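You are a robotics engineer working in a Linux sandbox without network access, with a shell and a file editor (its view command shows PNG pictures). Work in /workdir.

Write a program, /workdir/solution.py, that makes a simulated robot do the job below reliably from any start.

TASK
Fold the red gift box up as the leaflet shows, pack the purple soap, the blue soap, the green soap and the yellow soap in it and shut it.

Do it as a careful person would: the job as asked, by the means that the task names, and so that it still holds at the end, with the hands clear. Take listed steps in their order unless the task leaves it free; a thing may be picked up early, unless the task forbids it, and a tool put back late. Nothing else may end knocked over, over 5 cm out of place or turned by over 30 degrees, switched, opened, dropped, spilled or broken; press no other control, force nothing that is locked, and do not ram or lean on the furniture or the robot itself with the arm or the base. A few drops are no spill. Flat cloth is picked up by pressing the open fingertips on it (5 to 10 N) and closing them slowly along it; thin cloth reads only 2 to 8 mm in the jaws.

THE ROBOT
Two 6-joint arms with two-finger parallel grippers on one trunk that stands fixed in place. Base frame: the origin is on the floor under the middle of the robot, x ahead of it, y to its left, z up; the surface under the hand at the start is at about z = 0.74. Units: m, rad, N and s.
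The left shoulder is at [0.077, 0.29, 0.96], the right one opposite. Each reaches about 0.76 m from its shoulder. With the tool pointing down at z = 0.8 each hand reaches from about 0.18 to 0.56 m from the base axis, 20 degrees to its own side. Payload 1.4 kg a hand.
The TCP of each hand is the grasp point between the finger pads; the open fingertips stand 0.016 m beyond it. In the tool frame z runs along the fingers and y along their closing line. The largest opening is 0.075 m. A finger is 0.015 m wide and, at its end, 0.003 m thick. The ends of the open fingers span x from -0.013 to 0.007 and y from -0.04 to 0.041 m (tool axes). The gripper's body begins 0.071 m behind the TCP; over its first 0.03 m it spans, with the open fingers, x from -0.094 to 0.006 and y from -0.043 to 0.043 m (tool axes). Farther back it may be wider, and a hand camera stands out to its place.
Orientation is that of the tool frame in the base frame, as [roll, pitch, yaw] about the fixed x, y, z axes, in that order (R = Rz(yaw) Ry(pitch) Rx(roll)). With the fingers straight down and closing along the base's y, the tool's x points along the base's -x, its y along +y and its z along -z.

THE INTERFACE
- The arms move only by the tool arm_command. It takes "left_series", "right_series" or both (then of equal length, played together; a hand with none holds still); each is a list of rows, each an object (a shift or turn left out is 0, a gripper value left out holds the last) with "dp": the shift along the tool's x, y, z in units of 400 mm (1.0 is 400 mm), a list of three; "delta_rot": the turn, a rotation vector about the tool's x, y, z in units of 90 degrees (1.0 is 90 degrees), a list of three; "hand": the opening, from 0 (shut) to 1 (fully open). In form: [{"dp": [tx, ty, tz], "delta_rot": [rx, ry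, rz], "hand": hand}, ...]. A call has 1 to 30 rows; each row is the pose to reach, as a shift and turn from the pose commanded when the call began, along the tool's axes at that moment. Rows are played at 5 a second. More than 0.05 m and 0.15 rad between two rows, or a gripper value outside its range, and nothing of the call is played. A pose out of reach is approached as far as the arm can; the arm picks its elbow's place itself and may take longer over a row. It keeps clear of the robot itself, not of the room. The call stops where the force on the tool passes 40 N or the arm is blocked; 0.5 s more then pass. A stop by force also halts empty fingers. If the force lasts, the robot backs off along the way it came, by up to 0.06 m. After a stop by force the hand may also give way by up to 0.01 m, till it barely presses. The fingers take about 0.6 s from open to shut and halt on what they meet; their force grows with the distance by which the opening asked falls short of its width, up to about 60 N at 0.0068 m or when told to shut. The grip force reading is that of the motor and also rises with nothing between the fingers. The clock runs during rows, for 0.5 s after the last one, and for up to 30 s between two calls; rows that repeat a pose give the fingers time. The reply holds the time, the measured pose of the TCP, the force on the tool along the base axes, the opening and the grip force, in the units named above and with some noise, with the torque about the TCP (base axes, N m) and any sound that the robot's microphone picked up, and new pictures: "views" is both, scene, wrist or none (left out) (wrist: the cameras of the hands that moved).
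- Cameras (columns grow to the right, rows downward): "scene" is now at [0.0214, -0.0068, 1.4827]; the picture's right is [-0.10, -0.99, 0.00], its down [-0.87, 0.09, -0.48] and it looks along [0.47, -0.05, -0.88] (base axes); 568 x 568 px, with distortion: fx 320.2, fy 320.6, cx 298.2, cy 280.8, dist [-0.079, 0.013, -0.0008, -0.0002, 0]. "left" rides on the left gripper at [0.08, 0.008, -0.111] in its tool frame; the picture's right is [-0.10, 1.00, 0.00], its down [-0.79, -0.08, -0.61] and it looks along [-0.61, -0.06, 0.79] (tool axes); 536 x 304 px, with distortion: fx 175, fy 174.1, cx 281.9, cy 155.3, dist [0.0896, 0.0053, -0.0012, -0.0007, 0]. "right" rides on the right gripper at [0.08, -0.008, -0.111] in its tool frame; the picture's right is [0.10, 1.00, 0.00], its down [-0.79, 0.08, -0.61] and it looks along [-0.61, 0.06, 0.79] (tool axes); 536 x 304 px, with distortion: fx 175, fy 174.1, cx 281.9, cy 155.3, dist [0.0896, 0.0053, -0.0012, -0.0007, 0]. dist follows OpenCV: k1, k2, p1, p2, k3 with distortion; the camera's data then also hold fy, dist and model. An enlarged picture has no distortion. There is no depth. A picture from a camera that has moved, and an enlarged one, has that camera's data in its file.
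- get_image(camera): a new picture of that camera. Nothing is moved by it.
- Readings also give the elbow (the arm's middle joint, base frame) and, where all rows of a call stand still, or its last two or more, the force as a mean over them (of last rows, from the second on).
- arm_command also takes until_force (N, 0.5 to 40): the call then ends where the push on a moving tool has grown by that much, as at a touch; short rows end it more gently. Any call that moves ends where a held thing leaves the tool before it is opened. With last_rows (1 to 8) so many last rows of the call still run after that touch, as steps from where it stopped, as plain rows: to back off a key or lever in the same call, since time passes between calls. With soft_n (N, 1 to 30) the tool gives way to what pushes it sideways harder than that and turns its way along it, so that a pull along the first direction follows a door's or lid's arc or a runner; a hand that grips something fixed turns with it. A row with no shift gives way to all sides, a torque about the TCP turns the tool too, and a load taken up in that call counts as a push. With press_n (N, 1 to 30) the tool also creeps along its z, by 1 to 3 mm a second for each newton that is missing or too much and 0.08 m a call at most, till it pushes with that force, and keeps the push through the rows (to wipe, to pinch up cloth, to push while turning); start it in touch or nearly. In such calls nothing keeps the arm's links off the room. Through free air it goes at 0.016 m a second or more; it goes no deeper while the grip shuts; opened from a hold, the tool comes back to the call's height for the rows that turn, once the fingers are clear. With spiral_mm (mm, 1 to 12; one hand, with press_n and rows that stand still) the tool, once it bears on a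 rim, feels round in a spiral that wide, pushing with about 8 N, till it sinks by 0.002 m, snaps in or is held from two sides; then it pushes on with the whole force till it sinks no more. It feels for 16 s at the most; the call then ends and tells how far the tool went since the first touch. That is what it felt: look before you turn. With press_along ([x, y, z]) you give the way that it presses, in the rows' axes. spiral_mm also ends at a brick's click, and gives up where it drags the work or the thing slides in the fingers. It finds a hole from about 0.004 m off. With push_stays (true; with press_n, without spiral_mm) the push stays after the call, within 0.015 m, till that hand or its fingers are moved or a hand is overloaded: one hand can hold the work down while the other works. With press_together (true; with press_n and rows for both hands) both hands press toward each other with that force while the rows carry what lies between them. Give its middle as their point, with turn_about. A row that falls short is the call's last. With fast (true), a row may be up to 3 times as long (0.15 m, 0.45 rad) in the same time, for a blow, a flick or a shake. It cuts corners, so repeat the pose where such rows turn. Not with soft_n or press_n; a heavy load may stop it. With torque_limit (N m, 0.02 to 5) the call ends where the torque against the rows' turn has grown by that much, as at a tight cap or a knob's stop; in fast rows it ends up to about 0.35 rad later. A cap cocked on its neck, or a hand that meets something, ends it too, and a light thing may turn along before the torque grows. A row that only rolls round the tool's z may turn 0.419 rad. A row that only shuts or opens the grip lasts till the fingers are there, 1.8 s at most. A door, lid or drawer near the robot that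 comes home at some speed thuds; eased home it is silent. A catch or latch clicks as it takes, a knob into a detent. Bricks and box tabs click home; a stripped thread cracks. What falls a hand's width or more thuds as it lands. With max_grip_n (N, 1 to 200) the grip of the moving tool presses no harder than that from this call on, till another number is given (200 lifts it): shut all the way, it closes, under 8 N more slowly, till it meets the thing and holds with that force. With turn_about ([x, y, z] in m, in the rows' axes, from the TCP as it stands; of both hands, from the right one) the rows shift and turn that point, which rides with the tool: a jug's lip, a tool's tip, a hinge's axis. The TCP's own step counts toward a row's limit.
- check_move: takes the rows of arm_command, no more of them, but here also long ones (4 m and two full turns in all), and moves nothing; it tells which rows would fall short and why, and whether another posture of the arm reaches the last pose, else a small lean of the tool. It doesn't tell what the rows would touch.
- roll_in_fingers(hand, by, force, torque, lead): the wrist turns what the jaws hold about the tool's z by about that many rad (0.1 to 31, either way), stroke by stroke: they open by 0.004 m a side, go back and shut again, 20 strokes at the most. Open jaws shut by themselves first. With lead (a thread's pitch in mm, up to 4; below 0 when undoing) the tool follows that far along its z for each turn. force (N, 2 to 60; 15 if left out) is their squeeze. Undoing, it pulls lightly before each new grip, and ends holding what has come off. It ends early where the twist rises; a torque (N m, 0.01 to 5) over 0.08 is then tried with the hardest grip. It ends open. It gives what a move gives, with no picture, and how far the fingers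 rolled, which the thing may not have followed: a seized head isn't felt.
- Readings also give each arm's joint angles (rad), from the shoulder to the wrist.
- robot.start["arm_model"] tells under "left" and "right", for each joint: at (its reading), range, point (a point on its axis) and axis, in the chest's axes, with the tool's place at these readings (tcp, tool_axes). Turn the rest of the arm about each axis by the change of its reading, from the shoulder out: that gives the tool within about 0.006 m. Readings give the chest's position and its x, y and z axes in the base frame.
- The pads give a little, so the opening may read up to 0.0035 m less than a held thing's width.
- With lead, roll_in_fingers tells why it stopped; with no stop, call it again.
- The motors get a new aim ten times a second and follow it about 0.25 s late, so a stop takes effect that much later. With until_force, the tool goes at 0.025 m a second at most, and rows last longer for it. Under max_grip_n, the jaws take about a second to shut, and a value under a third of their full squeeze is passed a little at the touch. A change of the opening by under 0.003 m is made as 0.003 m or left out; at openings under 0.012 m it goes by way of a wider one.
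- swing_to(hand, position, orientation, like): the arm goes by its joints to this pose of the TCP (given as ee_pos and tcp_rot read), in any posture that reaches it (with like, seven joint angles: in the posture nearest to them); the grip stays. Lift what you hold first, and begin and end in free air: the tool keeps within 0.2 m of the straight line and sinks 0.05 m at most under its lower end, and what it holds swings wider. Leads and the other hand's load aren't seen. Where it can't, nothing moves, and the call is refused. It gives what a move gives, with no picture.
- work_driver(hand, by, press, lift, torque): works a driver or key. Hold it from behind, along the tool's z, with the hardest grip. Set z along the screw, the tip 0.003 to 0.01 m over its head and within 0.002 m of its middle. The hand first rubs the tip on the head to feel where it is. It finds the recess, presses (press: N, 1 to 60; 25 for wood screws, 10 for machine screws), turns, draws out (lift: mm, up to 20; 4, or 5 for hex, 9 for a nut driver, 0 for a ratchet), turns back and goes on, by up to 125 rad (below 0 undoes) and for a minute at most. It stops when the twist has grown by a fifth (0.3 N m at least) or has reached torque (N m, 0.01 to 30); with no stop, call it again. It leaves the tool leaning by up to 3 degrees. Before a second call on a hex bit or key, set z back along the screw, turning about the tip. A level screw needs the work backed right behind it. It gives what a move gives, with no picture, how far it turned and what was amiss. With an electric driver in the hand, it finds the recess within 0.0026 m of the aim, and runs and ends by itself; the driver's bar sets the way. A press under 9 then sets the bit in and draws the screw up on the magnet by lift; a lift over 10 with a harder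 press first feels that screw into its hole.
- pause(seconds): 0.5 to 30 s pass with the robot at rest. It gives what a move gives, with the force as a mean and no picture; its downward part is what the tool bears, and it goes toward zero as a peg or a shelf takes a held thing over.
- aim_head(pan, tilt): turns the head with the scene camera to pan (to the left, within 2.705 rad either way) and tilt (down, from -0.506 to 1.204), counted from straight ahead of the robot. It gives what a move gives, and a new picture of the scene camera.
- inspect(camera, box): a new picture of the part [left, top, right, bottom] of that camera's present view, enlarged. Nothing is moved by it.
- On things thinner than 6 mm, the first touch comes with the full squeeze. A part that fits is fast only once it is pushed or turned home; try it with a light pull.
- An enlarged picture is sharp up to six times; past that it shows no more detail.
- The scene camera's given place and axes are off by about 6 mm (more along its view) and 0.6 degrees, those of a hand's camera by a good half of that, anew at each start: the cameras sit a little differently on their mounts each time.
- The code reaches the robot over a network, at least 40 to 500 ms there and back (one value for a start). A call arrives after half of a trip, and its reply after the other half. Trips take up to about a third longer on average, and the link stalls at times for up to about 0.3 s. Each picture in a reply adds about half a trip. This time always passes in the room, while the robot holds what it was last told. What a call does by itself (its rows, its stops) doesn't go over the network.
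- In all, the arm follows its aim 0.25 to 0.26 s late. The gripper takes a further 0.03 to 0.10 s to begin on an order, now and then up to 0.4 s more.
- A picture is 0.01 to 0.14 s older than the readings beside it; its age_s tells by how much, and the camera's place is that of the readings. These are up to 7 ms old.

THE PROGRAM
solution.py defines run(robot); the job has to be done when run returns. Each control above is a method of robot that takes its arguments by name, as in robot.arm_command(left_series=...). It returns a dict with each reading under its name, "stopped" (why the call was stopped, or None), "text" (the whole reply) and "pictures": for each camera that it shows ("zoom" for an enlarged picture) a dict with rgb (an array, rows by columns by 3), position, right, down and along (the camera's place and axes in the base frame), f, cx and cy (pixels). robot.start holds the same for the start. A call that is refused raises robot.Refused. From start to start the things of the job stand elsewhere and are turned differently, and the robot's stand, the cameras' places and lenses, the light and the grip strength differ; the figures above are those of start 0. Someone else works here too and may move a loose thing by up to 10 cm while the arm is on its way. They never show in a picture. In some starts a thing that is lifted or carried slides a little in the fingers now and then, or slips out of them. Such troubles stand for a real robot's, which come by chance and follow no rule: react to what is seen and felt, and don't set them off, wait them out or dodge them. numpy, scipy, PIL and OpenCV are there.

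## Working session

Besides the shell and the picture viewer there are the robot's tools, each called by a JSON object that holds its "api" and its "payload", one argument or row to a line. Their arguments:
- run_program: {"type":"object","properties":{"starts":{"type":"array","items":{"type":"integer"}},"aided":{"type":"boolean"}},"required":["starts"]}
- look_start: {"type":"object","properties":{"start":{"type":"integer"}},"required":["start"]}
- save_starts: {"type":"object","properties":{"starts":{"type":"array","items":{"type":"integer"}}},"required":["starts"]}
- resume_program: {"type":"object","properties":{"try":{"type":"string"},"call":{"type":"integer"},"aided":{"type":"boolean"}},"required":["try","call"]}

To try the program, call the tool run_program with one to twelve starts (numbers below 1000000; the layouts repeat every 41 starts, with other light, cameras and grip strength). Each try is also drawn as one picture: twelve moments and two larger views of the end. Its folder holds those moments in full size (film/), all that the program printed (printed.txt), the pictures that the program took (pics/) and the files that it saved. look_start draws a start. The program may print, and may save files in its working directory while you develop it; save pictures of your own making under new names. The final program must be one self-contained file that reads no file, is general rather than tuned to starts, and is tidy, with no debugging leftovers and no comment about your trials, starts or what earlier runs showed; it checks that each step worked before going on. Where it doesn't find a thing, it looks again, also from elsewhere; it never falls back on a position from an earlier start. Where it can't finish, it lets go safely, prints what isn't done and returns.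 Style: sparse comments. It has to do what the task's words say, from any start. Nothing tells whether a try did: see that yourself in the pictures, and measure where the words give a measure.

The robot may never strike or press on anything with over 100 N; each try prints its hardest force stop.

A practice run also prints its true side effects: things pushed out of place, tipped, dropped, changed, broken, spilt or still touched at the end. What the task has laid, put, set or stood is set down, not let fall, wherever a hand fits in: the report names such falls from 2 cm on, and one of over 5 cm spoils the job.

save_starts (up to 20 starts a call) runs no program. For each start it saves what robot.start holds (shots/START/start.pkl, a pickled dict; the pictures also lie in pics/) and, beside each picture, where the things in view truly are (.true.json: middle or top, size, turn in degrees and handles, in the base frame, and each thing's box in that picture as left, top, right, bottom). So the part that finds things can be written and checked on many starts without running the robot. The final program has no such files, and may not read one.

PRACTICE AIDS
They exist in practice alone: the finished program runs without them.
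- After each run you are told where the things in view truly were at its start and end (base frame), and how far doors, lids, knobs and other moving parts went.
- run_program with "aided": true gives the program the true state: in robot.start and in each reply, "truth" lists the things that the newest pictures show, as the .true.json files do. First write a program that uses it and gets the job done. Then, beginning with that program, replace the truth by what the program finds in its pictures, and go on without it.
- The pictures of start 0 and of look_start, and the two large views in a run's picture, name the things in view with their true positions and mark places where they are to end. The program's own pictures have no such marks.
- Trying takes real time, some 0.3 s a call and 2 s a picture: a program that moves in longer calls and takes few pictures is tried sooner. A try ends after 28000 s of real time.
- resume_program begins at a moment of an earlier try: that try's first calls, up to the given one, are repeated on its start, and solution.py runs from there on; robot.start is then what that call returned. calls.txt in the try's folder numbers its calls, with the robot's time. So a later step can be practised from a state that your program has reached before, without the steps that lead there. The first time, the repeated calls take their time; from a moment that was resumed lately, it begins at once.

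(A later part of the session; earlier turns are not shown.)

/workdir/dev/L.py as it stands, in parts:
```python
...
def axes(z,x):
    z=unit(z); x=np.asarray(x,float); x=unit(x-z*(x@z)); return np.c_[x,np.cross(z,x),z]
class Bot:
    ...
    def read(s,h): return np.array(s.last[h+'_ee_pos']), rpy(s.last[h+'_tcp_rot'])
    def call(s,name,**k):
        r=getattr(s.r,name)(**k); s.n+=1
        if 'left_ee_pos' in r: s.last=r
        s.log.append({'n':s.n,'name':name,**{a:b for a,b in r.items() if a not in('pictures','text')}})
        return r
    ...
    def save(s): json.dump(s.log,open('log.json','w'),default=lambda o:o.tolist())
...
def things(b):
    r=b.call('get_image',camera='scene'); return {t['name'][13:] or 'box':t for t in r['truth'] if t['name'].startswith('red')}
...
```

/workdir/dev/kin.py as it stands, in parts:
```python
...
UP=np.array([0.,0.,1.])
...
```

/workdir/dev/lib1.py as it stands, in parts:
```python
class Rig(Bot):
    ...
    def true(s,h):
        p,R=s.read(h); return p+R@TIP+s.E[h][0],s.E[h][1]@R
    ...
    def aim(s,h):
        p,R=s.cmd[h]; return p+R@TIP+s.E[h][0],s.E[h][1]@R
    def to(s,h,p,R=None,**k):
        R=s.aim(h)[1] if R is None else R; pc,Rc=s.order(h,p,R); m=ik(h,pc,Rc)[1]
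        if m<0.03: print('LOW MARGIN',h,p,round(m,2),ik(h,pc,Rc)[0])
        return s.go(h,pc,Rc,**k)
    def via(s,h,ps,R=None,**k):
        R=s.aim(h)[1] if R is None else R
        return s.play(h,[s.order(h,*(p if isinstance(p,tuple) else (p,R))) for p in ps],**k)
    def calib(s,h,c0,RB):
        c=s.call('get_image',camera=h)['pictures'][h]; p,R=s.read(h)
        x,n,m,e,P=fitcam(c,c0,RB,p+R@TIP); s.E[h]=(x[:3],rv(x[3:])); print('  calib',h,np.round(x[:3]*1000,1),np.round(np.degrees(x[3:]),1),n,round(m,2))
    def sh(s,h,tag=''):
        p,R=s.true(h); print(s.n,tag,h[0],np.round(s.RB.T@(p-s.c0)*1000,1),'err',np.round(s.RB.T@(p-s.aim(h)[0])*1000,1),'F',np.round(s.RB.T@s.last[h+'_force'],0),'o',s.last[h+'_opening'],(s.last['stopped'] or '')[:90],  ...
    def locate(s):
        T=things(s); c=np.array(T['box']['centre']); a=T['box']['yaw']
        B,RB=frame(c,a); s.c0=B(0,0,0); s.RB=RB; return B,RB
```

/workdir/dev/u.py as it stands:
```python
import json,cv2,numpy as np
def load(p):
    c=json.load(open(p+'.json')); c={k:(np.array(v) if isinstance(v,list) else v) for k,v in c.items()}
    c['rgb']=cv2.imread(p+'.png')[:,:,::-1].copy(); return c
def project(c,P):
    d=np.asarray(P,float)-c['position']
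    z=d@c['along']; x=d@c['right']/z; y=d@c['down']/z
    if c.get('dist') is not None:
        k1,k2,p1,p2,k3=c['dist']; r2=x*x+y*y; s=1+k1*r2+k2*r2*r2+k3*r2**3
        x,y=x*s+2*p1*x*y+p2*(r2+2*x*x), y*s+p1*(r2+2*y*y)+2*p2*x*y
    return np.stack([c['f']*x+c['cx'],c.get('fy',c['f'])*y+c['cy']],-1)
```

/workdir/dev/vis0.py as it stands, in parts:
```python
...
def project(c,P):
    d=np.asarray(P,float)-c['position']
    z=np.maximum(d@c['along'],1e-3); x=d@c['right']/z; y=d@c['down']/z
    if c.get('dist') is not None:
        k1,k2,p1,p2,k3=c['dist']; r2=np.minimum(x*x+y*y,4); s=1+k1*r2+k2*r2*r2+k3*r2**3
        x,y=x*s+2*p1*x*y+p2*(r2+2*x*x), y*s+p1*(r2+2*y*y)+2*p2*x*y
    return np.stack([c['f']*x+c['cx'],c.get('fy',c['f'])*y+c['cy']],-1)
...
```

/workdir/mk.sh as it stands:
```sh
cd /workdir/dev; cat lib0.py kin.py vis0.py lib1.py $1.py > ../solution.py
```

View /workdir/pics/m.png

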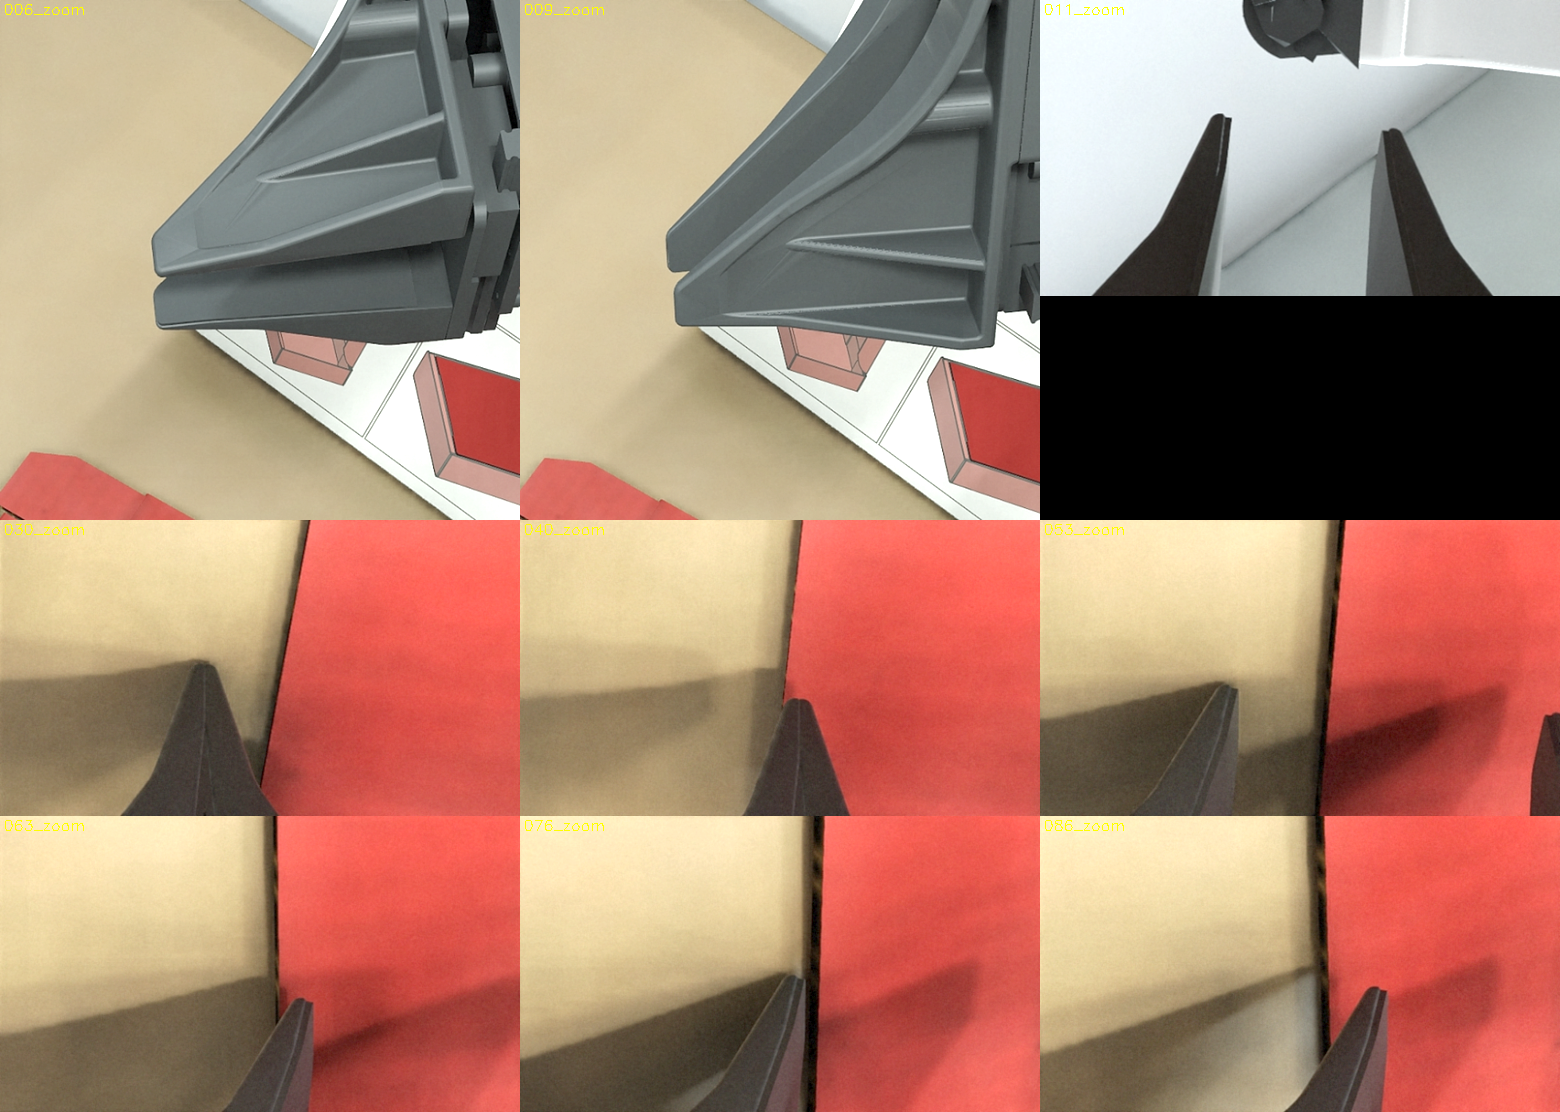

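```bash
cd /workdir
cat >> dev/lib1.py <<'EOF'
def zoomat(b,cam,p,half):
    c=b.call('get_image',camera=cam)['pictures'][cam]; u=project(c,p); H,W=c['rgb'].shape[:2]
    hw=half; hh=half*H/W
    x=np.clip(u[0],hw,W-hw); y=np.clip(u[1],hh,H-hh)
    return b.call('inspect',camera=cam,box=[int(x-hw),int(y-hh),int(x+hw),int(y+hh)])
def sa(b,h,tag=''):
    p,R=b.true(h); r=b.last; T=things(b)
    print(b.n,tag,h[0],np.round(b.RB.T@(p-b.c0)*1000,1),'e',np.round(b.RB.T@(p-b.aim(h)[0])*1000,0),'F',np.round(b.RB.T@r[h+'_force'],0),(r['stopped'] or '')[:60],{k:v['now'] for k,v in T.items() if abs(v.get('now',0))>0.5},np.round(b.RB.T@(T['box']['centre']-b.c0)*1000) if 'box' in T else '',T.get('box',{}).get('yaw'),T.get('box',{}).get('tilt'))
    return T
EOF
cat > dev/e5.py <<'EOF'
def run(robot):
    b=Rig(robot); B,RB=b.locate(); X,Y=RB[:,0],RB[:,1]
    RL=axes(-UP+0.45*Y-0.2*X,-Y*0.7+X*0.7)
    b.to('left',B(40,-60,100),RL,hand=0); b.calib('left',b.c0,RB)
    b.to('left',B(40,-60,20),RL); b.to('left',B(40,-60,0),step=0.01,hold=2); b.sh('left')
    h='right'
    for tilt,op in ((0,0),(15,0.6)):
        t=np.radians(tilt)
        RR=axes(-UP*np.cos(t)+X*np.sin(t),Y)
        y=RR[:,1]*np.sign(RR[:,1]@X); off=y*op*0.0375
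        b.to(h,B(-158,30,70)+off,RR,hand=op); b.calib(h,b.c0,RB)
        b.to(h,B(-150,30,20)+off,RR)
        b.to(h,B(-150,30,-3)+off,step=0.01,hold=1); b.sh(h)
        z=((b.true(h)[0]-off)[2]-0.74)*1000
        b.to(h,B(-120,30,z-1)+off,step=0.004,hold=1); sa(b,h)
        zoomat(b,h,B(-140,30,0),45)
        for dz in (0,2,4,7,12,18):
            b.to(h,B(-120,30,z+dz)+off,step=0.002); T=sa(b,h,dz)
        zoomat(b,h,B(-140,30,0),45)
        if T['left side']['now']>8: break
        b.to(h,B(-160,30,z+12)+off,step=0.01)
    for x in (-110,-95,-80,-65):
        b.to(h,B(x,30,z+22)+off,step=0.005); sa(b,h,x)
        b.to(h,B(x-40,30,z+18)+off,step=0.01); sa(b,h,'back')
    b.call('pause',seconds=5); sa(b,h)
    b.save()
EOF
sh mk.sh e5
```

```text
(no output)
```

{"api": "run_program", "payload": {
  "starts": [4],
  "aided": true
}}

```text
start 4: the program ran to its end; ended at 83 s after 69 calls; force stops 0; side effects: none; picture: runs/010_start4/film.png
truly, at the start (base frame, m): red gift box middle [0.257, -0.073, 0.741], turned 144.0 degrees; soap middle [0.489, 0.233, 0.75], turned 8.0 degrees; red gift box inside top [0.256, -0.074, 0.743], turned 144.0 degrees; soap middle [0.685, 0.133, 0.75], turned 94.0 degrees; soap middle [0.411, 0.116, 0.75], turned 142.0 degrees; soap middle [0.547, 0.054, 0.75], turned 4.0 degrees; red gift box back wall middle [0.193, -0.163, 0.741], turned to -0.0 degrees (shut 90.0, open 0.0); red gift box left side middle [0.351, -0.14, 0.741], turned to 0.0 degrees (shut 90.0, open 0.0); red gift box right front ear middle [0.23, 0.086, 0.741], turned to -0.0 degrees (shut 90.0, open 0.0); red gift box right side middle [0.164, -0.005, 0.741], turned to 0.0 degrees (shut 90.0, open 0.0); red gift box front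 wall middle [0.322, 0.017, 0.741], turned to -0.0 degrees (shut 90.0, open 0.0); red gift box inner wall middle [0.354, 0.061, 0.741], turned to 0.0 degrees (shut 90.0, open 0.0); red gift box wall top middle [0.338, 0.039, 0.741], turned to -0.0 degrees (shut 90.0, open 0.0); red gift box left back ear middle [0.286, -0.23, 0.741], turned to 0.0 degrees (shut 90.0, open 0.0); red gift box left front ear middle [0.417, -0.049, 0.741], turned to -0.0 degrees (shut 90.0, open 0.0); red gift box lid middle [0.131, -0.248, 0.741], turned to 0.0 degrees (shut 90.0, open 0.0)
truly, at the end (base frame, m): red gift box middle [0.232, -0.058, 0.742], turned 146.0 degrees; red gift box inside top [0.231, -0.059, 0.743], turned 146.0 degrees; soap middle [0.685, 0.133, 0.75], turned 94.0 degrees; soap middle [0.411, 0.116, 0.75], turned 142.0 degrees; soap middle [0.547, 0.054, 0.75], turned 4.0 degrees; red gift box front wall middle [0.294, 0.034, 0.742], turned to -0.0 degrees (shut 90.0, open 0.0); red gift box left side middle [0.328, -0.122, 0.742], turned to -0.1 degrees (shut 90.0, open 0.0); red gift box wall top middle [0.309, 0.057, 0.742], turned to 0.0 degrees (shut 90.0, open 0.0); red gift box inner wall middle [0.324, 0.079, 0.742], turned to -0.0 degrees (shut 90.0, open 0.0); red gift box left back ear middle [0.267, -0.214, 0.742], turned to -0.0 degrees (shut 90.0, open 0.0); red gift box right front ear middle [0.199, 0.1, 0.742], turned to 0.0 degrees (shut 90.0, open 0.0); red gift box back wall middle [0.17, -0.15, 0.742], turned to -0.2 degrees (shut 90.0, open 0.0); red gift box right side middle [0.136, 0.007, 0.742], turned to -0.0 degrees (shut 90.0, open 0.0); red gift box left front ear middle [0.391, -0.029, 0.742], turned to -0.1 degrees (shut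 90.0, open 0.0); red gift box left lid wing middle [0.197, -0.299, 0.741], turned to -0.0 degrees (shut 90.0, open 0.0); red gift box lid middle [0.112, -0.237, 0.741], turned to 0.2 degrees (shut 90.0, open 0.0)
truly, parts that move: red gift box back wall turns from 90 (shut) to 0 (open) degrees: -0 at the start, -0.4 to -0 on the way, -0.2 at the end; red gift box left side turns from 90 (shut) to 0 (open) degrees: 0 at the start, -0.1 to 0 on the way, -0.1 at the end; red gift box right front ear turns from 90 (shut) to 0 (open) degrees: -0 at the start, -0 to -0 on the way, 0 at the end; red gift box right side turns from 90 (shut) to 0 (open) degrees: 0 at the start, 0 to 0 on the way, -0 at the end; red gift box front wall turns from 90 (shut) to 0 (open) degrees: -0 at the start, -0 to -0 on the way, -0 at the end; red gift box inner wall turns from 90 (shut) to 0 (open) degrees: 0 at the start, 0 to 0 on the way, -0 at the end; red gift box wall top turns from 90 (shut) to 0 (open) degrees: -0 at the start, -0 to -0 on the way, 0 at the end; red gift box left back ear turns from 90 (shut) to 0 (open) degrees: 0 at the start, 0 to 0 on the way, -0 at the end
  calib left [-11.   -9.9   5.1] [-3.3 -3.   1.4] 159 0.15
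5  l [ 64.8 -92.8  27.9] err [ 24.8 -32.8  27.9] F [0. 0. 0.] o 0.0  
  calib right [-3.8 -3.4 -0.5] [ 1.8 -0.3 -0.4] 119 0.1
9  r [-149.5   29.8    0. ] err [ 0.5 -0.2  3. ] F [1. 1. 8.] o 0.0  
11  r [-133.9   28.2    0.6] e [-14.  -2.   2.] F [-4. -1.  4.]  {} [ 5. -0.  2.] 144.0 0
15 0 r [-130.8   28.2    0.9] e [-11.  -2.   1.] F [-2.  1.  2.]  {} [8. 1. 2.] 145.0 0
17 2 r [-123.5   30.6    1.8] e [-4.  1. -0.] F [-2. -1. -0.]  {} [17.  2.  2.] 145.0 0
19 4 r [-122.1   31.1    3. ] e [-2.  1. -1.] F [-0. -1. -1.]  {} [18.  3.  2.] 145.0 0
21 7 r [-121.2   31.7    6.1] e [-1.  2. -1.] F [-0. -0. -1.]  {} [18.  2.  2.] 145.0 0
23 12 r [-122.3   30.2   11.6] e [-2.  0. -0.] F [-0. -1. -2.]  {} [18.  2.  2.] 145.0 0
25 18 r [-121.2   31.3   17. ] e [-1.  1. -1.] F [-1.  0. -3.]  {} [18.  2.  2.] 145.0 0
  calib right [ 11.9 -13.6   1.6] [ 1.7 -1.2 -1.1] 149 0.13
32  r [-129.8   30.3    8.4] err [-1.6  0.3  5.6] F [-0.  1. 12.] o 0.0447  
34  r [-116.1   29.4    7.6] e [-18.  -1.   0.] F [-6. -1.  6.]  {} [18.  2.  2.] 145.0 0
38 0 r [-115.8   29.5    7.5] e [-18.  -1.  -1.] F [-5. -1.  5.]  {} [18.  2.  2.] 145.0 0
40 2 r [-105.1   29.9    9.3] e [-7. -0. -1.] F [-2. -2.  0.]  {} [29.  5.  2.] 145.0 0
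42 4 r [-105.    29.1   10.9] e [-7. -1. -1.] F [-2. -1. -2.]  {} [29.  4.  2.] 145.0 0
44 7 r [-104.8   29.5   13.3] e [-7. -1. -2.] F [-2. -0.  0.]  {} [29.  4.  3.] 145.0 1
46 12 r [-104.8   28.5   17.3] e [-7. -1. -3.] F [-1. -1. -1.]  {} [30.  3.  5.] 146.0 2
48 18 r [-101.6   29.8   25.3] e [-3. -0. -1.] F [-0.  1. -1.]  {} [29.  3.  2.] 146.0 0
53 -110 r [-89.   30.7  29.7] e [-1.  1. -1.] F [-2. -2. -1.]  {} [29.  3.  2.] 146.0 0
55 back r [-128.5   30.4   27. ] e [-0.  0.  1.] F [1. 1. 1.]  {} [29.  3.  2.] 146.0 0
57 -95 r [-73.8  31.   28.9] e [-1.  1. -1.] F [-2. -3. -1.]  {} [29.  3.  2.] 146.0 0
59 back r [-112.1   28.6   26.3] e [ 1. -1. -0.] F [2. 3. 1.]  {} [29.  3.  2.] 146.0 0
61 -80 r [-58.4  31.1  30. ] e [-0.  1. -0.] F [-0. -1.  0.]  {} [29.  3.  2.] 146.0 0
63 back r [-97.8  30.6  27.1] e [0. 1. 1.] F [1. 1. 1.]  {} [29.  3.  2.] 146.0 0
65 -65 r [-43.3  31.   30. ] e [-0.  1. -0.] F [-2. -2. -1.]  {} [29.  3.  2.] 146.0 0
67 back r [-83.9  29.8  27.2] e [-1. -0.  1.] F [2. 3. 0.]  {} [29.  3.  2.] 146.0 0
69  r [-83.9  29.7  27.3] e [-1. -0.  1.] F [-0.  1.  0.]  {} [29.  3.  2.] 146.0 0
```

```bash
cd /workdir; sed -i "s/^    RL=axes/    b.to('right',B(-158,30,100),axes(-UP,Y),hand=0)\n    RL=axes/" dev/e5.py; sh mk.sh e5
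```

```text
(no output)
```

{"api": "run_program", "payload": {
  "starts": [4],
  "aided": true
}}

```text
start 4: the program ran to its end; ended at 85 s after 70 calls; force stops 0; side effects: gift box is still touched; picture: runs/011_start4/film.png
truly, at the start (base frame, m): red gift box middle [0.257, -0.073, 0.741], turned 144.0 degrees; soap middle [0.489, 0.233, 0.75], turned 8.0 degrees; red gift box inside top [0.256, -0.074, 0.743], turned 144.0 degrees; soap middle [0.685, 0.133, 0.75], turned 94.0 degrees; soap middle [0.411, 0.116, 0.75], turned 142.0 degrees; soap middle [0.547, 0.054, 0.75], turned 4.0 degrees; red gift box back wall middle [0.193, -0.163, 0.741], turned to -0.0 degrees (shut 90.0, open 0.0); red gift box left side middle [0.351, -0.14, 0.741], turned to 0.0 degrees (shut 90.0, open 0.0); red gift box right front ear middle [0.23, 0.086, 0.741], turned to -0.0 degrees (shut 90.0, open 0.0); red gift box right side middle [0.164, -0.005, 0.741], turned to 0.0 degrees (shut 90.0, open 0.0); red gift box front wall middle [0.322, 0.017, 0.741], turned to -0.0 degrees (shut 90.0, open 0.0); red gift box inner wall middle [0.354, 0.061, 0.741], turned to 0.0 degrees (shut 90.0, open 0.0); red gift box wall top middle [0.338, 0.039, 0.741], turned to -0.0 degrees (shut 90.0, open 0.0); red gift box left back ear middle [0.286, -0.23, 0.741], turned to 0.0 degrees (shut 90.0, open 0.0); red gift box left front ear middle [0.417, -0.049, 0.741], turned to -0.0 degrees (shut 90.0, open 0.0); red gift box lid middle [0.131, -0.248, 0.741], turned to 0.0 degrees (shut 90.0, open 0.0)
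truly, at the end (base frame, m): red gift box middle [0.253, -0.075, 0.741], turned 143.0 degrees; red gift box inside top [0.252, -0.076, 0.743], turned 143.0 degrees; soap middle [0.685, 0.133, 0.75], turned 94.0 degrees; soap middle [0.547, 0.054, 0.75], turned 4.0 degrees; red gift box left side middle [0.345, -0.145, 0.742], turned to 0.6 degrees (shut 90.0, open 0.0); red gift box front wall middle [0.321, 0.013, 0.742], turned to 0.0 degrees (shut 90.0, open 0.0); red gift box wall top middle [0.337, 0.035, 0.742], turned to -0.0 degrees (shut 90.0, open 0.0); red gift box right front ear middle [0.23, 0.085, 0.742], turned to 0.0 degrees (shut 90.0, open 0.0); red gift box left back ear middle [0.278, -0.232, 0.742], turned to -0.0 degrees (shut 90.0, open 0.0); red gift box inner wall middle [0.354, 0.056, 0.742], turned to -0.0 degrees (shut 90.0, open 0.0); red gift box right side middle [0.162, -0.004, 0.742], turned to 0.1 degrees (shut 90.0, open 0.0); red gift box back wall middle [0.186, -0.163, 0.742], turned to 0.0 degrees (shut 90.0, open 0.0); red gift box left front ear middle [0.414, -0.056, 0.742], turned to 0.0 degrees (shut 90.0, open 0.0); red gift box left lid wing middle [0.204, -0.313, 0.742], turned to -0.0 degrees (shut 90.0, open 0.0); red gift box right back ear middle [0.095, -0.092, 0.742], turned to 0.0 degrees (shut 90.0, open 0.0); gift box leaflet middle [0.432, -0.326, 0.875], turned -135.0 degrees
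truly, parts that move: red gift box back wall turns from 90 (shut) to 0 (open) degrees: -0 at the start, -0 to -0 on the way, 0 at the end; red gift box left side turns from 90 (shut) to 0 (open) degrees: 0 at the start, 0 to 6.3 on the way, 0.6 at the end; red gift box right front ear turns from 90 (shut) to 0 (open) degrees: -0 at the start, -0 to -0 on the way, 0 at the end; red gift box right side turns from 90 (shut) to 0 (open) degrees: 0 at the start, 0 to 0.1 on the way, 0.1 at the end; red gift box front wall turns from 90 (shut) to 0 (open) degrees: -0 at the start, -0 to -0 on the way, 0 at the end; red gift box inner wall turns from 90 (shut) to 0 (open) degrees: 0 at the start, 0 to 0 on the way, -0 at the end; red gift box wall top turns from 90 (shut) to 0 (open) degrees: -0 at the start, -0 to -0 on the way, -0 at the end; red gift box left back ear turns from 90 (shut) to 0 (open) degrees: 0 at the start, 0 to 0 on the way, -0 at the end
 o 0.0  
  calib right [-4.  -2.8  0.2] [ 1.7 -0.4 -0.3] 103 0.1
10  r [-149.6   31.     0.5] err [0.4 1.  3.5] F [-1. -1. 10.] o 0.0  
12  r [-137.7   28.6    1.3] e [-18.  -1.   2.] F [-7. -1.  4.]  {} [0. 0. 1.] 144.0 0
16 0 r [-137.7   28.7    1.5] e [-18.  -1.   1.] F [-6. -2.  2.]  {} [0. 0. 1.] 144.0 0
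18 2 r [-137.5   29.1    2.5] e [-18.  -1.   0.] F [-6. -1. -1.]  {'left side': 1.0} [0. 0. 1.] 144.0 0
20 4 r [-137.4   29.3    4.1] e [-17.  -1.  -0.] F [-6.  2. -1.]  {'left side': 2.8} [0. 0. 1.] 144.0 0
22 7 r [-136.3   31.4    7.4] e [-16.   1.  -0.] F [-5.  1. -4.]  {'left side': 6.3} [1. 1. 1.] 143.0 0
24 12 r [-122.3   30.1   10.9] e [-2.  0. -2.] F [-2. -1. -1.]  {} [2. 1. 1.] 143.0 0
26 18 r [-121.8   31.4   17.7] e [-2.  1. -1.] F [-0.  0. -0.]  {} [2. 1. 1.] 143.0 0
  calib right [ 1.5 -0.9  0.2] [ 1.9 -1.1  0.5] 142 0.12
33  r [-130.7   30.5    6.9] err [-2.4  0.5  4. ] F [-1. -1.  9.] o 0.0447  
35  r [-115.9   28.5    5.5] e [-18.  -1.  -0.] F [-6. -2.  7.]  {} [1. 2. 1.] 143.0 0
39 0 r [-115.3   28.7    5.7] e [-17.  -1.  -1.] F [-5. -1.  6.]  {} [1. 2. 1.] 143.0 0
41 2 r [-114.3   28.2    6.3] e [-16.  -2.  -3.] F [-4.  1. -0.]  {} [1. 2. 1.] 143.0 0
43 4 r [-113.8   28.3    6.9] e [-16.  -2.  -4.] F [-5. -1. -1.]  {'left side': 0.6} [1. 2. 1.] 143.0 0
45 7 r [-113.4   29.6   10.1] e [-15.  -0.  -4.] F [-4.  1. -3.]  {'left side': 4.1} [2. 3. 1.] 143.0 0
47 12 r [-100.3   31.1   18.4] e [-2.  1. -0.] F [-2. -2. -2.]  {'left side': 0.6} [2. 3. 1.] 143.0 0
49 18 r [-99.3  31.1  24.2] e [-1.  1. -1.] F [-0. -0. -2.]  {'left side': 0.6} [2. 3. 1.] 143.0 0
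54 -110 r [-89.   31.2  28.8] e [-1.  1. -0.] F [-1. -2. -2.]  {'left side': 0.6} [2. 3. 1.] 143.0 0
56 back r [-127.    29.3   24.4] e [ 1. -1. -0.] F [2. 2. 0.]  {'left side': 0.6} [2. 3. 1.] 143.0 0
58 -95 r [-73.2  31.5  28.4] e [ 0.  1. -0.] F [-3. -3. -0.]  {'left side': 0.6} [2. 3. 1.] 143.0 0
60 back r [-111.6   29.3   25.2] e [ 2. -1.  0.] F [2. 2. 1.]  {'left side': 0.6} [2. 3. 1.] 143.0 0
62 -80 r [-60.9  31.7  28.5] e [-3.  2. -0.] F [-5. -1.  0.]  {'left side': 0.6} [2. 3. 1.] 143.0 0
64 back r [-98.5  29.6  25.9] e [-0. -0.  1.] F [2. 3. 0.]  {'left side': 0.6} [1. 3. 1.] 143.0 0
66 -65 r [-59.   32.2  29.7] e [-16.   2.   1.] F [-17.   5.  10.]  {'left side': 0.6} [1. 3. 1.] 143.0 0
68 back r [-85.6  31.   23.4] e [-2.  1. -1.] F [2. 3. 1.]  {'left side': 0.6} [2. 4. 1.] 143.0 0
70  r [-85.2  30.6  23.8] e [-2.  1. -1.] F [1. 1. 1.]  {'left side': 0.6} [2. 4. 1.] 143.0 0
```

```bash
cd /workdir
cat > dev/e6.py <<'EOF'
def run(robot):
    b=Rig(robot); B,RB=b.locate(); X,Y=RB[:,0],RB[:,1]
    b.to('right',B(-158,30,100),axes(-UP,Y),hand=0)
    RL=axes(-UP+0.45*Y-0.2*X,-Y*0.7+X*0.7)
    b.to('left',B(60,-60,100),RL,hand=0); b.calib('left',b.c0,RB)
    b.to('left',B(60,-60,20),RL); b.to('left',B(60,-60,-2),step=0.01,hold=2); b.sh('left')
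    h='right'
    for tilt,op,over in ((15,0.6,25),(5,0.6,25),(0,0,25),(15,0.6,35)):
        t=np.radians(tilt)
        RR=axes(-UP*np.cos(t)+X*np.sin(t),Y)
        y=RR[:,1]*np.sign(RR[:,1]@X); off=y*op*0.0375
        b.to(h,B(-158,0,70)+off,RR,hand=op); 
        if tilt==15 and over==25: b.calib(h,b.c0,RB)
        b.to(h,B(-148,0,20)+off,RR)
        b.to(h,B(-148,0,-3)+off,step=0.01,hold=1); b.sh(h)
        z=((b.true(h)[0]-off)[2]-0.74)*1000
        x=-140+over
        b.via(h,[B(-140+over*k/4,0,z-2)+off for k in range(5)]+[B(x,0,z)+off,B(x,0,z+2)+off,B(x,0,z+10)+off,B(x,0,z+20)+off,B(x,0,z+25)+off]); T=sa(b,h,(tilt,op,over))
        zoomat(b,h,B(-130,0,20),60)
        if T['left side']['now']>8: break
        b.to(h,B(-160,0,z+22)+off,step=0.01)
    for x in (-115,-100,-85,-70,-60):
        b.to(h,B(x,0,z+25)+off,step=0.005); sa(b,h,x)
        b.to(h,B(max(x-45,-155),0,z+22)+off,step=0.01); sa(b,h,'back')
    b.call('pause',seconds=5); sa(b,h)
    b.save()
EOF
sh mk.sh e6
```

```text
(no output)
```

{"api": "run_program", "payload": {
  "starts": [4],
  "aided": true
}}

```text
start 4: the program ran to its end; ended at 89 s after 61 calls; force stops 0; side effects: gift box is still touched; picture: runs/012_start4/film.png
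truly, at the start (base frame, m): red gift box middle [0.257, -0.073, 0.741], turned 144.0 degrees; soap middle [0.489, 0.233, 0.75], turned 8.0 degrees; red gift box inside top [0.256, -0.074, 0.743], turned 144.0 degrees; soap middle [0.685, 0.133, 0.75], turned 94.0 degrees; soap middle [0.411, 0.116, 0.75], turned 142.0 degrees; soap middle [0.547, 0.054, 0.75], turned 4.0 degrees; red gift box back wall middle [0.193, -0.163, 0.741], turned to -0.0 degrees (shut 90.0, open 0.0); red gift box left side middle [0.351, -0.14, 0.741], turned to 0.0 degrees (shut 90.0, open 0.0); red gift box right front ear middle [0.23, 0.086, 0.741], turned to -0.0 degrees (shut 90.0, open 0.0); red gift box right side middle [0.164, -0.005, 0.741], turned to 0.0 degrees (shut 90.0, open 0.0); red gift box front wall middle [0.322, 0.017, 0.741], turned to -0.0 degrees (shut 90.0, open 0.0); red gift box inner wall middle [0.354, 0.061, 0.741], turned to 0.0 degrees (shut 90.0, open 0.0); red gift box wall top middle [0.338, 0.039, 0.741], turned to -0.0 degrees (shut 90.0, open 0.0); red gift box left back ear middle [0.286, -0.23, 0.741], turned to 0.0 degrees (shut 90.0, open 0.0); red gift box left front ear middle [0.417, -0.049, 0.741], turned to -0.0 degrees (shut 90.0, open 0.0); red gift box lid middle [0.131, -0.248, 0.741], turned to 0.0 degrees (shut 90.0, open 0.0)
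truly, at the end (base frame, m): red gift box middle [0.255, -0.076, 0.741], turned 143.0 degrees; soap middle [0.489, 0.233, 0.75], turned 8.0 degrees; red gift box inside top [0.254, -0.077, 0.743], turned 143.0 degrees; soap middle [0.685, 0.133, 0.75], turned 94.0 degrees; soap middle [0.547, 0.054, 0.75], turned 4.0 degrees; red gift box left side middle [0.348, -0.145, 0.742], turned to -0.0 degrees (shut 90.0, open 0.0); red gift box right front ear middle [0.229, 0.083, 0.742], turned to 0.1 degrees (shut 90.0, open 0.0); red gift box front wall middle [0.321, 0.013, 0.742], turned to 0.1 degrees (shut 90.0, open 0.0); red gift box wall top middle [0.337, 0.035, 0.742], turned to -0.0 degrees (shut 90.0, open 0.0); red gift box right side middle [0.162, -0.007, 0.742], turned to 0.1 degrees (shut 90.0, open 0.0); red gift box inner wall middle [0.353, 0.057, 0.742], turned to -0.0 degrees (shut 90.0, open 0.0); red gift box left front ear middle [0.415, -0.055, 0.742], turned to 0.1 degrees (shut 90.0, open 0.0); red gift box left back ear middle [0.282, -0.233, 0.742], turned to 0.0 degrees (shut 90.0, open 0.0); red gift box back wall middle [0.189, -0.165, 0.742], turned to 0.0 degrees (shut 90.0, open 0.0); red gift box right back ear middle [0.096, -0.095, 0.742], turned to 0.0 degrees (shut 90.0, open 0.0); gift box leaflet middle [0.432, -0.326, 0.875], turned -135.0 degrees
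truly, parts that move: red gift box back wall turns from 90 (shut) to 0 (open) degrees: -0 at the start, -0 to -0 on the way, 0 at the end; red gift box left side turns from 90 (shut) to 0 (open) degrees: 0 at the start, 0 to 0.2 on the way, -0 at the end; red gift box right front ear turns from 90 (shut) to 0 (open) degrees: -0 at the start, -0 to 0.1 on the way, 0.1 at the end; red gift box right side turns from 90 (shut) to 0 (open) degrees: 0 at the start, 0 to 0.1 on the way, 0.1 at the end; red gift box front wall turns from 90 (shut) to 0 (open) degrees: -0 at the start, -0 to 0.1 on the way, 0.1 at the end; red gift box inner wall turns from 90 (shut) to 0 (open) degrees: 0 at the start, 0 to 0 on the way, -0 at the end; red gift box wall top turns from 90 (shut) to 0 (open) degrees: -0 at the start, -0 to -0 on the way, -0 at the end; red gift box left back ear turns from 90 (shut) to 0 (open) degrees: 0 at the start, 0 to 0 on the way, 0 at the end
  calib left [-10.4  -8.7   3.8] [-3.7 -2.7  1.1] 121 0.16
6  l [ 62.8 -58.4   6.2] err [2.8 1.6 8.2] F [ 4. -5. 26.] o 0.0  
  calib right [-3.  -2.9  1.9] [ 1.5 -1.  -0.5] 145 0.14
10  r [-126.2    0.1    8.4] err [0.  0.1 5.6] F [-2. -1. 13.] o 0.0447  
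12 (15, 0.6, 25) r [-95.1   1.6  32.1] e [-2.  2. -1.] F [-0.  0. -2.]  {} [0. 0. 1.] 144.0 0
18  r [-125.8   -0.2    4.3] err [-0.2 -0.2  5.4] F [ 2.  2. 11.] o 0.0447  
20 (5, 0.6, 25) r [-94.    1.3  27.3] e [-1.  1. -2.] F [-1.  0. -1.]  {} [0. 0. 1.] 144.0 0
26  r [-149.     0.6    2.2] err [-1.   0.6  5.2] F [-0. -1. 12.] o 0.0  
28 (0, 0, 25) r [-117.4    1.4   26.8] e [-2.  1. -0.] F [-1. -1. -2.]  {} [0. 1. 1.] 144.0 0
34  r [-127.2    1.6    8.4] err [-0.9  1.6  5.6] F [-1.  1. 12.] o 0.0449  
36 (15, 0.6, 35) r [-83.8   1.8  31.6] e [-1.  2. -2.] F [ 2.  2. -0.]  {} [0. 3. 1.] 143.0 0
41 -115 r [-94.6   1.   32.5] e [-1.  1. -1.] F [-2. -3. -1.]  {} [0. 3. 1.] 143.0 0
43 back r [-132.5   -0.1   29.8] e [ 1. -0. -1.] F [2. 2. 0.]  {} [0. 3. 1.] 143.0 0
45 -100 r [-79.8   1.4  32.9] e [-2.  1. -0.] F [-2. -2. -1.]  {} [0. 3. 1.] 143.0 0
47 back r [-122.7   -0.    30.7] e [ 1. -0.  0.] F [ 1.  2. -0.]  {} [0. 3. 1.] 143.0 0
49 -85 r [-63.9   2.2  33.1] e [-1.  2. -0.] F [-2. -2. -1.]  {} [0. 3. 1.] 143.0 0
51 back r [-106.9   -0.1   31.1] e [ 1. -0.  1.] F [ 2.  2. -0.]  {} [0. 3. 1.] 143.0 0
53 -70 r [-48.8   1.9  33.3] e [-1.  2. -0.] F [-2. -2. -0.]  {} [0. 3. 1.] 143.0 0
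55 back r [-93.4   0.4  31.9] e [-0.  0.  2.] F [ 3.  3. -0.]  {} [-0.  4.  1.] 143.0 0
57 -60 r [-47.2   2.4  33.3] e [-9.  2. -0.] F [-9.  0.  4.]  {} [-0.  4.  1.] 143.0 0
59 back r [-85.5   0.8  29.9] e [-2.  1. -1.] F [2. 3. 1.]  {} [-0.  4.  1.] 143.0 0
61  r [-85.5   0.4  30. ] e [-2.  0. -0.] F [1. 2. 1.]  {} [-0.  4.  1.] 143.0 0
```

```bash
cd /workdir; python3 - <<'EOF'
s=open('dev/e6.py').read()
a=s.index("        b.via(h,[B(-140+over*k/4"); e=s.index("        zoomat(b,h,B(-130")
s=s[:a]+"""        b.via(h,[B(-146+10*k/4,0,z-1)+off for k in range(5)]+[B(-128,0,z+k*0.3)+off for k in range(6)]); T=sa(b,h,'engage')
        b.via(h,[B(x,0,z+1)+off]*2+[B(x,0,z+2)+off,B(x,0,z+10)+off,B(x,0,z+20)+off,B(x,0,z+25)+off]); T=sa(b,h,(tilt,op,over))
"""+s[e:]
s=s.replace("B(-148,0,","B(-146,0,").replace("    for x in (-115","    if T['left side']['now']<8: return\n    for x in (-115")
s=s.replace("B(60,-60,","B(70,-60,")
open('dev/e6.py','w').write(s)
EOF
sh mk.sh e6
```

```text
(no output)
```

{"api": "run_program", "payload": {
  "starts": [4],
  "aided": true
}}

```text
start 4: the program ran to its end; ended at 63 s after 47 calls; force stops 0; side effects: gift box is still touched; picture: runs/013_start4/film.png
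truly, at the start (base frame, m): red gift box middle [0.257, -0.073, 0.741], turned 144.0 degrees; soap middle [0.489, 0.233, 0.75], turned 8.0 degrees; red gift box inside top [0.256, -0.074, 0.743], turned 144.0 degrees; soap middle [0.685, 0.133, 0.75], turned 94.0 degrees; soap middle [0.411, 0.116, 0.75], turned 142.0 degrees; soap middle [0.547, 0.054, 0.75], turned 4.0 degrees; red gift box back wall middle [0.193, -0.163, 0.741], turned to -0.0 degrees (shut 90.0, open 0.0); red gift box left side middle [0.351, -0.14, 0.741], turned to 0.0 degrees (shut 90.0, open 0.0); red gift box right front ear middle [0.23, 0.086, 0.741], turned to -0.0 degrees (shut 90.0, open 0.0); red gift box right side middle [0.164, -0.005, 0.741], turned to 0.0 degrees (shut 90.0, open 0.0); red gift box front wall middle [0.322, 0.017, 0.741], turned to -0.0 degrees (shut 90.0, open 0.0); red gift box inner wall middle [0.354, 0.061, 0.741], turned to 0.0 degrees (shut 90.0, open 0.0); red gift box wall top middle [0.338, 0.039, 0.741], turned to -0.0 degrees (shut 90.0, open 0.0); red gift box left back ear middle [0.286, -0.23, 0.741], turned to 0.0 degrees (shut 90.0, open 0.0); red gift box left front ear middle [0.417, -0.049, 0.741], turned to -0.0 degrees (shut 90.0, open 0.0); red gift box lid middle [0.131, -0.248, 0.741], turned to 0.0 degrees (shut 90.0, open 0.0)
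truly, at the end (base frame, m): red gift box middle [0.254, -0.076, 0.741], turned 143.0 degrees; soap middle [0.489, 0.233, 0.75], turned 8.0 degrees; red gift box inside top [0.253, -0.077, 0.743], turned 143.0 degrees; soap middle [0.685, 0.133, 0.75], turned 94.0 degrees; soap middle [0.411, 0.116, 0.75], turned 142.0 degrees; soap middle [0.547, 0.054, 0.75], turned 4.0 degrees; red gift box left side middle [0.346, -0.146, 0.742], turned to -0.0 degrees (shut 90.0, open 0.0); red gift box right front ear middle [0.23, 0.084, 0.742], turned to 0.1 degrees (shut 90.0, open 0.0); red gift box front wall middle [0.321, 0.013, 0.742], turned to 0.1 degrees (shut 90.0, open 0.0); red gift box right side middle [0.162, -0.006, 0.742], turned to 0.2 degrees (shut 90.0, open 0.0); red gift box wall top middle [0.337, 0.034, 0.742], turned to -0.0 degrees (shut 90.0, open 0.0); red gift box left front ear middle [0.414, -0.056, 0.742], turned to 0.1 degrees (shut 90.0, open 0.0); red gift box inner wall middle [0.353, 0.056, 0.742], turned to -0.0 degrees (shut 90.0, open 0.0); red gift box left back ear middle [0.279, -0.233, 0.742], turned to 0.0 degrees (shut 90.0, open 0.0); gift box leaflet middle [0.432, -0.326, 0.875], turned -135.0 degrees; red gift box right back ear middle [0.095, -0.094, 0.742], turned to 0.0 degrees (shut 90.0, open 0.0)
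truly, parts that move: red gift box back wall turns from 90 (shut) to 0 (open) degrees: -0 at the start, -0 to -0 on the way, 0 at the end; red gift box left side turns from 90 (shut) to 0 (open) degrees: 0 at the start, 0 to 0.3 on the way, -0 at the end; red gift box right front ear turns from 90 (shut) to 0 (open) degrees: -0 at the start, -0 to 0.1 on the way, 0.1 at the end; red gift box right side turns from 90 (shut) to 0 (open) degrees: 0 at the start, 0 to 0.2 on the way, 0.2 at the end; red gift box front wall turns from 90 (shut) to 0 (open) degrees: -0 at the start, -0 to 0.1 on the way, 0.1 at the end; red gift box inner wall turns from 90 (shut) to 0 (open) degrees: 0 at the start, 0 to 0 on the way, -0 at the end; red gift box wall top turns from 90 (shut) to 0 (open) degrees: -0 at the start, -0 to -0 on the way, -0 at the end; red gift box left back ear turns from 90 (shut) to 0 (open) degrees: 0 at the start, 0 to 0 on the way, 0 at the end
  calib left [-10.5  -8.8   3.5] [-3.7 -2.7  1.1] 121 0.15
6  l [ 72.3 -59.3   6. ] err [2.3 0.7 8. ] F [ 5. -6. 27.] o 0.0  
  calib right [-3.2 -3.1  1.8] [ 1.5 -1.1 -0.5] 152 0.13
10  r [-123.8    0.3    8.7] err [0.5 0.3 5.9] F [ 1.  1. 12.] o 0.0447  
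12 engage r [-114.3   -0.5    9.1] e [-8. -1. -1.] F [-3. -0.  1.]  {} [0. 0. 1.] 144.0 0
14 (15, 0.6, 25) r [-95.    0.5  33.1] e [-2.  1. -1.] F [-2. -3. -2.]  {} [0. 0. 1.] 144.0 0
20  r [-123.7    0.7    4. ] err [-0.1  0.7  5. ] F [ 1. -1. 15.] o 0.0447  
22 engage r [-114.2   -0.2    5.2] e [-9. -0. -0.] F [-2.  2.  0.]  {} [-1.  1.  1.] 144.0 0
24 (5, 0.6, 25) r [-94.    1.2  28.6] e [-1.  1. -0.] F [-0.  1. -1.]  {} [0. 1. 1.] 144.0 0
30  r [-147.    -0.6    2. ] err [-1.  -0.6  5. ] F [ 0. -0. 12.] o 0.0  
32 engage r [-139.    -1.5    3.6] e [-11.  -2.   0.] F [-2.  0.  0.]  {} [-0.  2.  1.] 144.0 0
34 (0, 0, 25) r [-117.7    1.9   26.4] e [-3.  2. -1.] F [-0. -2. -1.]  {} [0. 3. 1.] 143.0 0
40  r [-123.7    1.5    8.7] err [0.5 1.5 5.8] F [ 0.  0. 12.] o 0.0447  
42 engage r [-113.4   -0.1    9.2] e [-7. -0. -1.] F [-3. -2.  3.]  {} [0. 3. 1.] 143.0 0
44 (15, 0.6, 35) r [-85.3   1.   32.6] e [-2.  1. -1.] F [-0. -0. -3.]  {} [1. 3. 1.] 143.0 0
```

```bash
cd /workdir
cd dev; cat > t2.py <<'EOF'
from L import *
from u import load
def top(c,z=0.74,s=400):
    X,Y=np.meshgrid(np.arange(1.0,-0.2,-1/s),np.arange(0.8,-0.8,-1/s),indexing='ij')
    uv=project(c,np.stack([X,Y,0*X+z],-1)).astype(np.float32)
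    im=cv2.remap(c['rgb'],uv[...,0],uv[...,1],cv2.INTER_LINEAR)[:,:,::-1].copy(); im=cv2.convertScaleAbs(im,alpha=1.4)
    for x in np.arange(-0.2,1.01,0.1):
        for y in np.arange(-0.8,0.81,0.1): cv2.circle(im,(int((0.8-y)*s),int((1-x)*s)),3 if abs(x)<.01 or abs(y)<.01 else 1,(0,255,255),-1)
    return im
ims=[top(load(f'../shots/{i}/pics/000_scene')) for i in (1,14,16,26,29,34,39,21)]+[top(load('../runs/005_start19/pics/003_scene'),0.9)]
cv2.imwrite('../pics/m.png',np.vstack([np.hstack(ims[i:i+3]) for i in (0,3,6)]))
EOF
python3 t2.py
```

```text
(no output)
```

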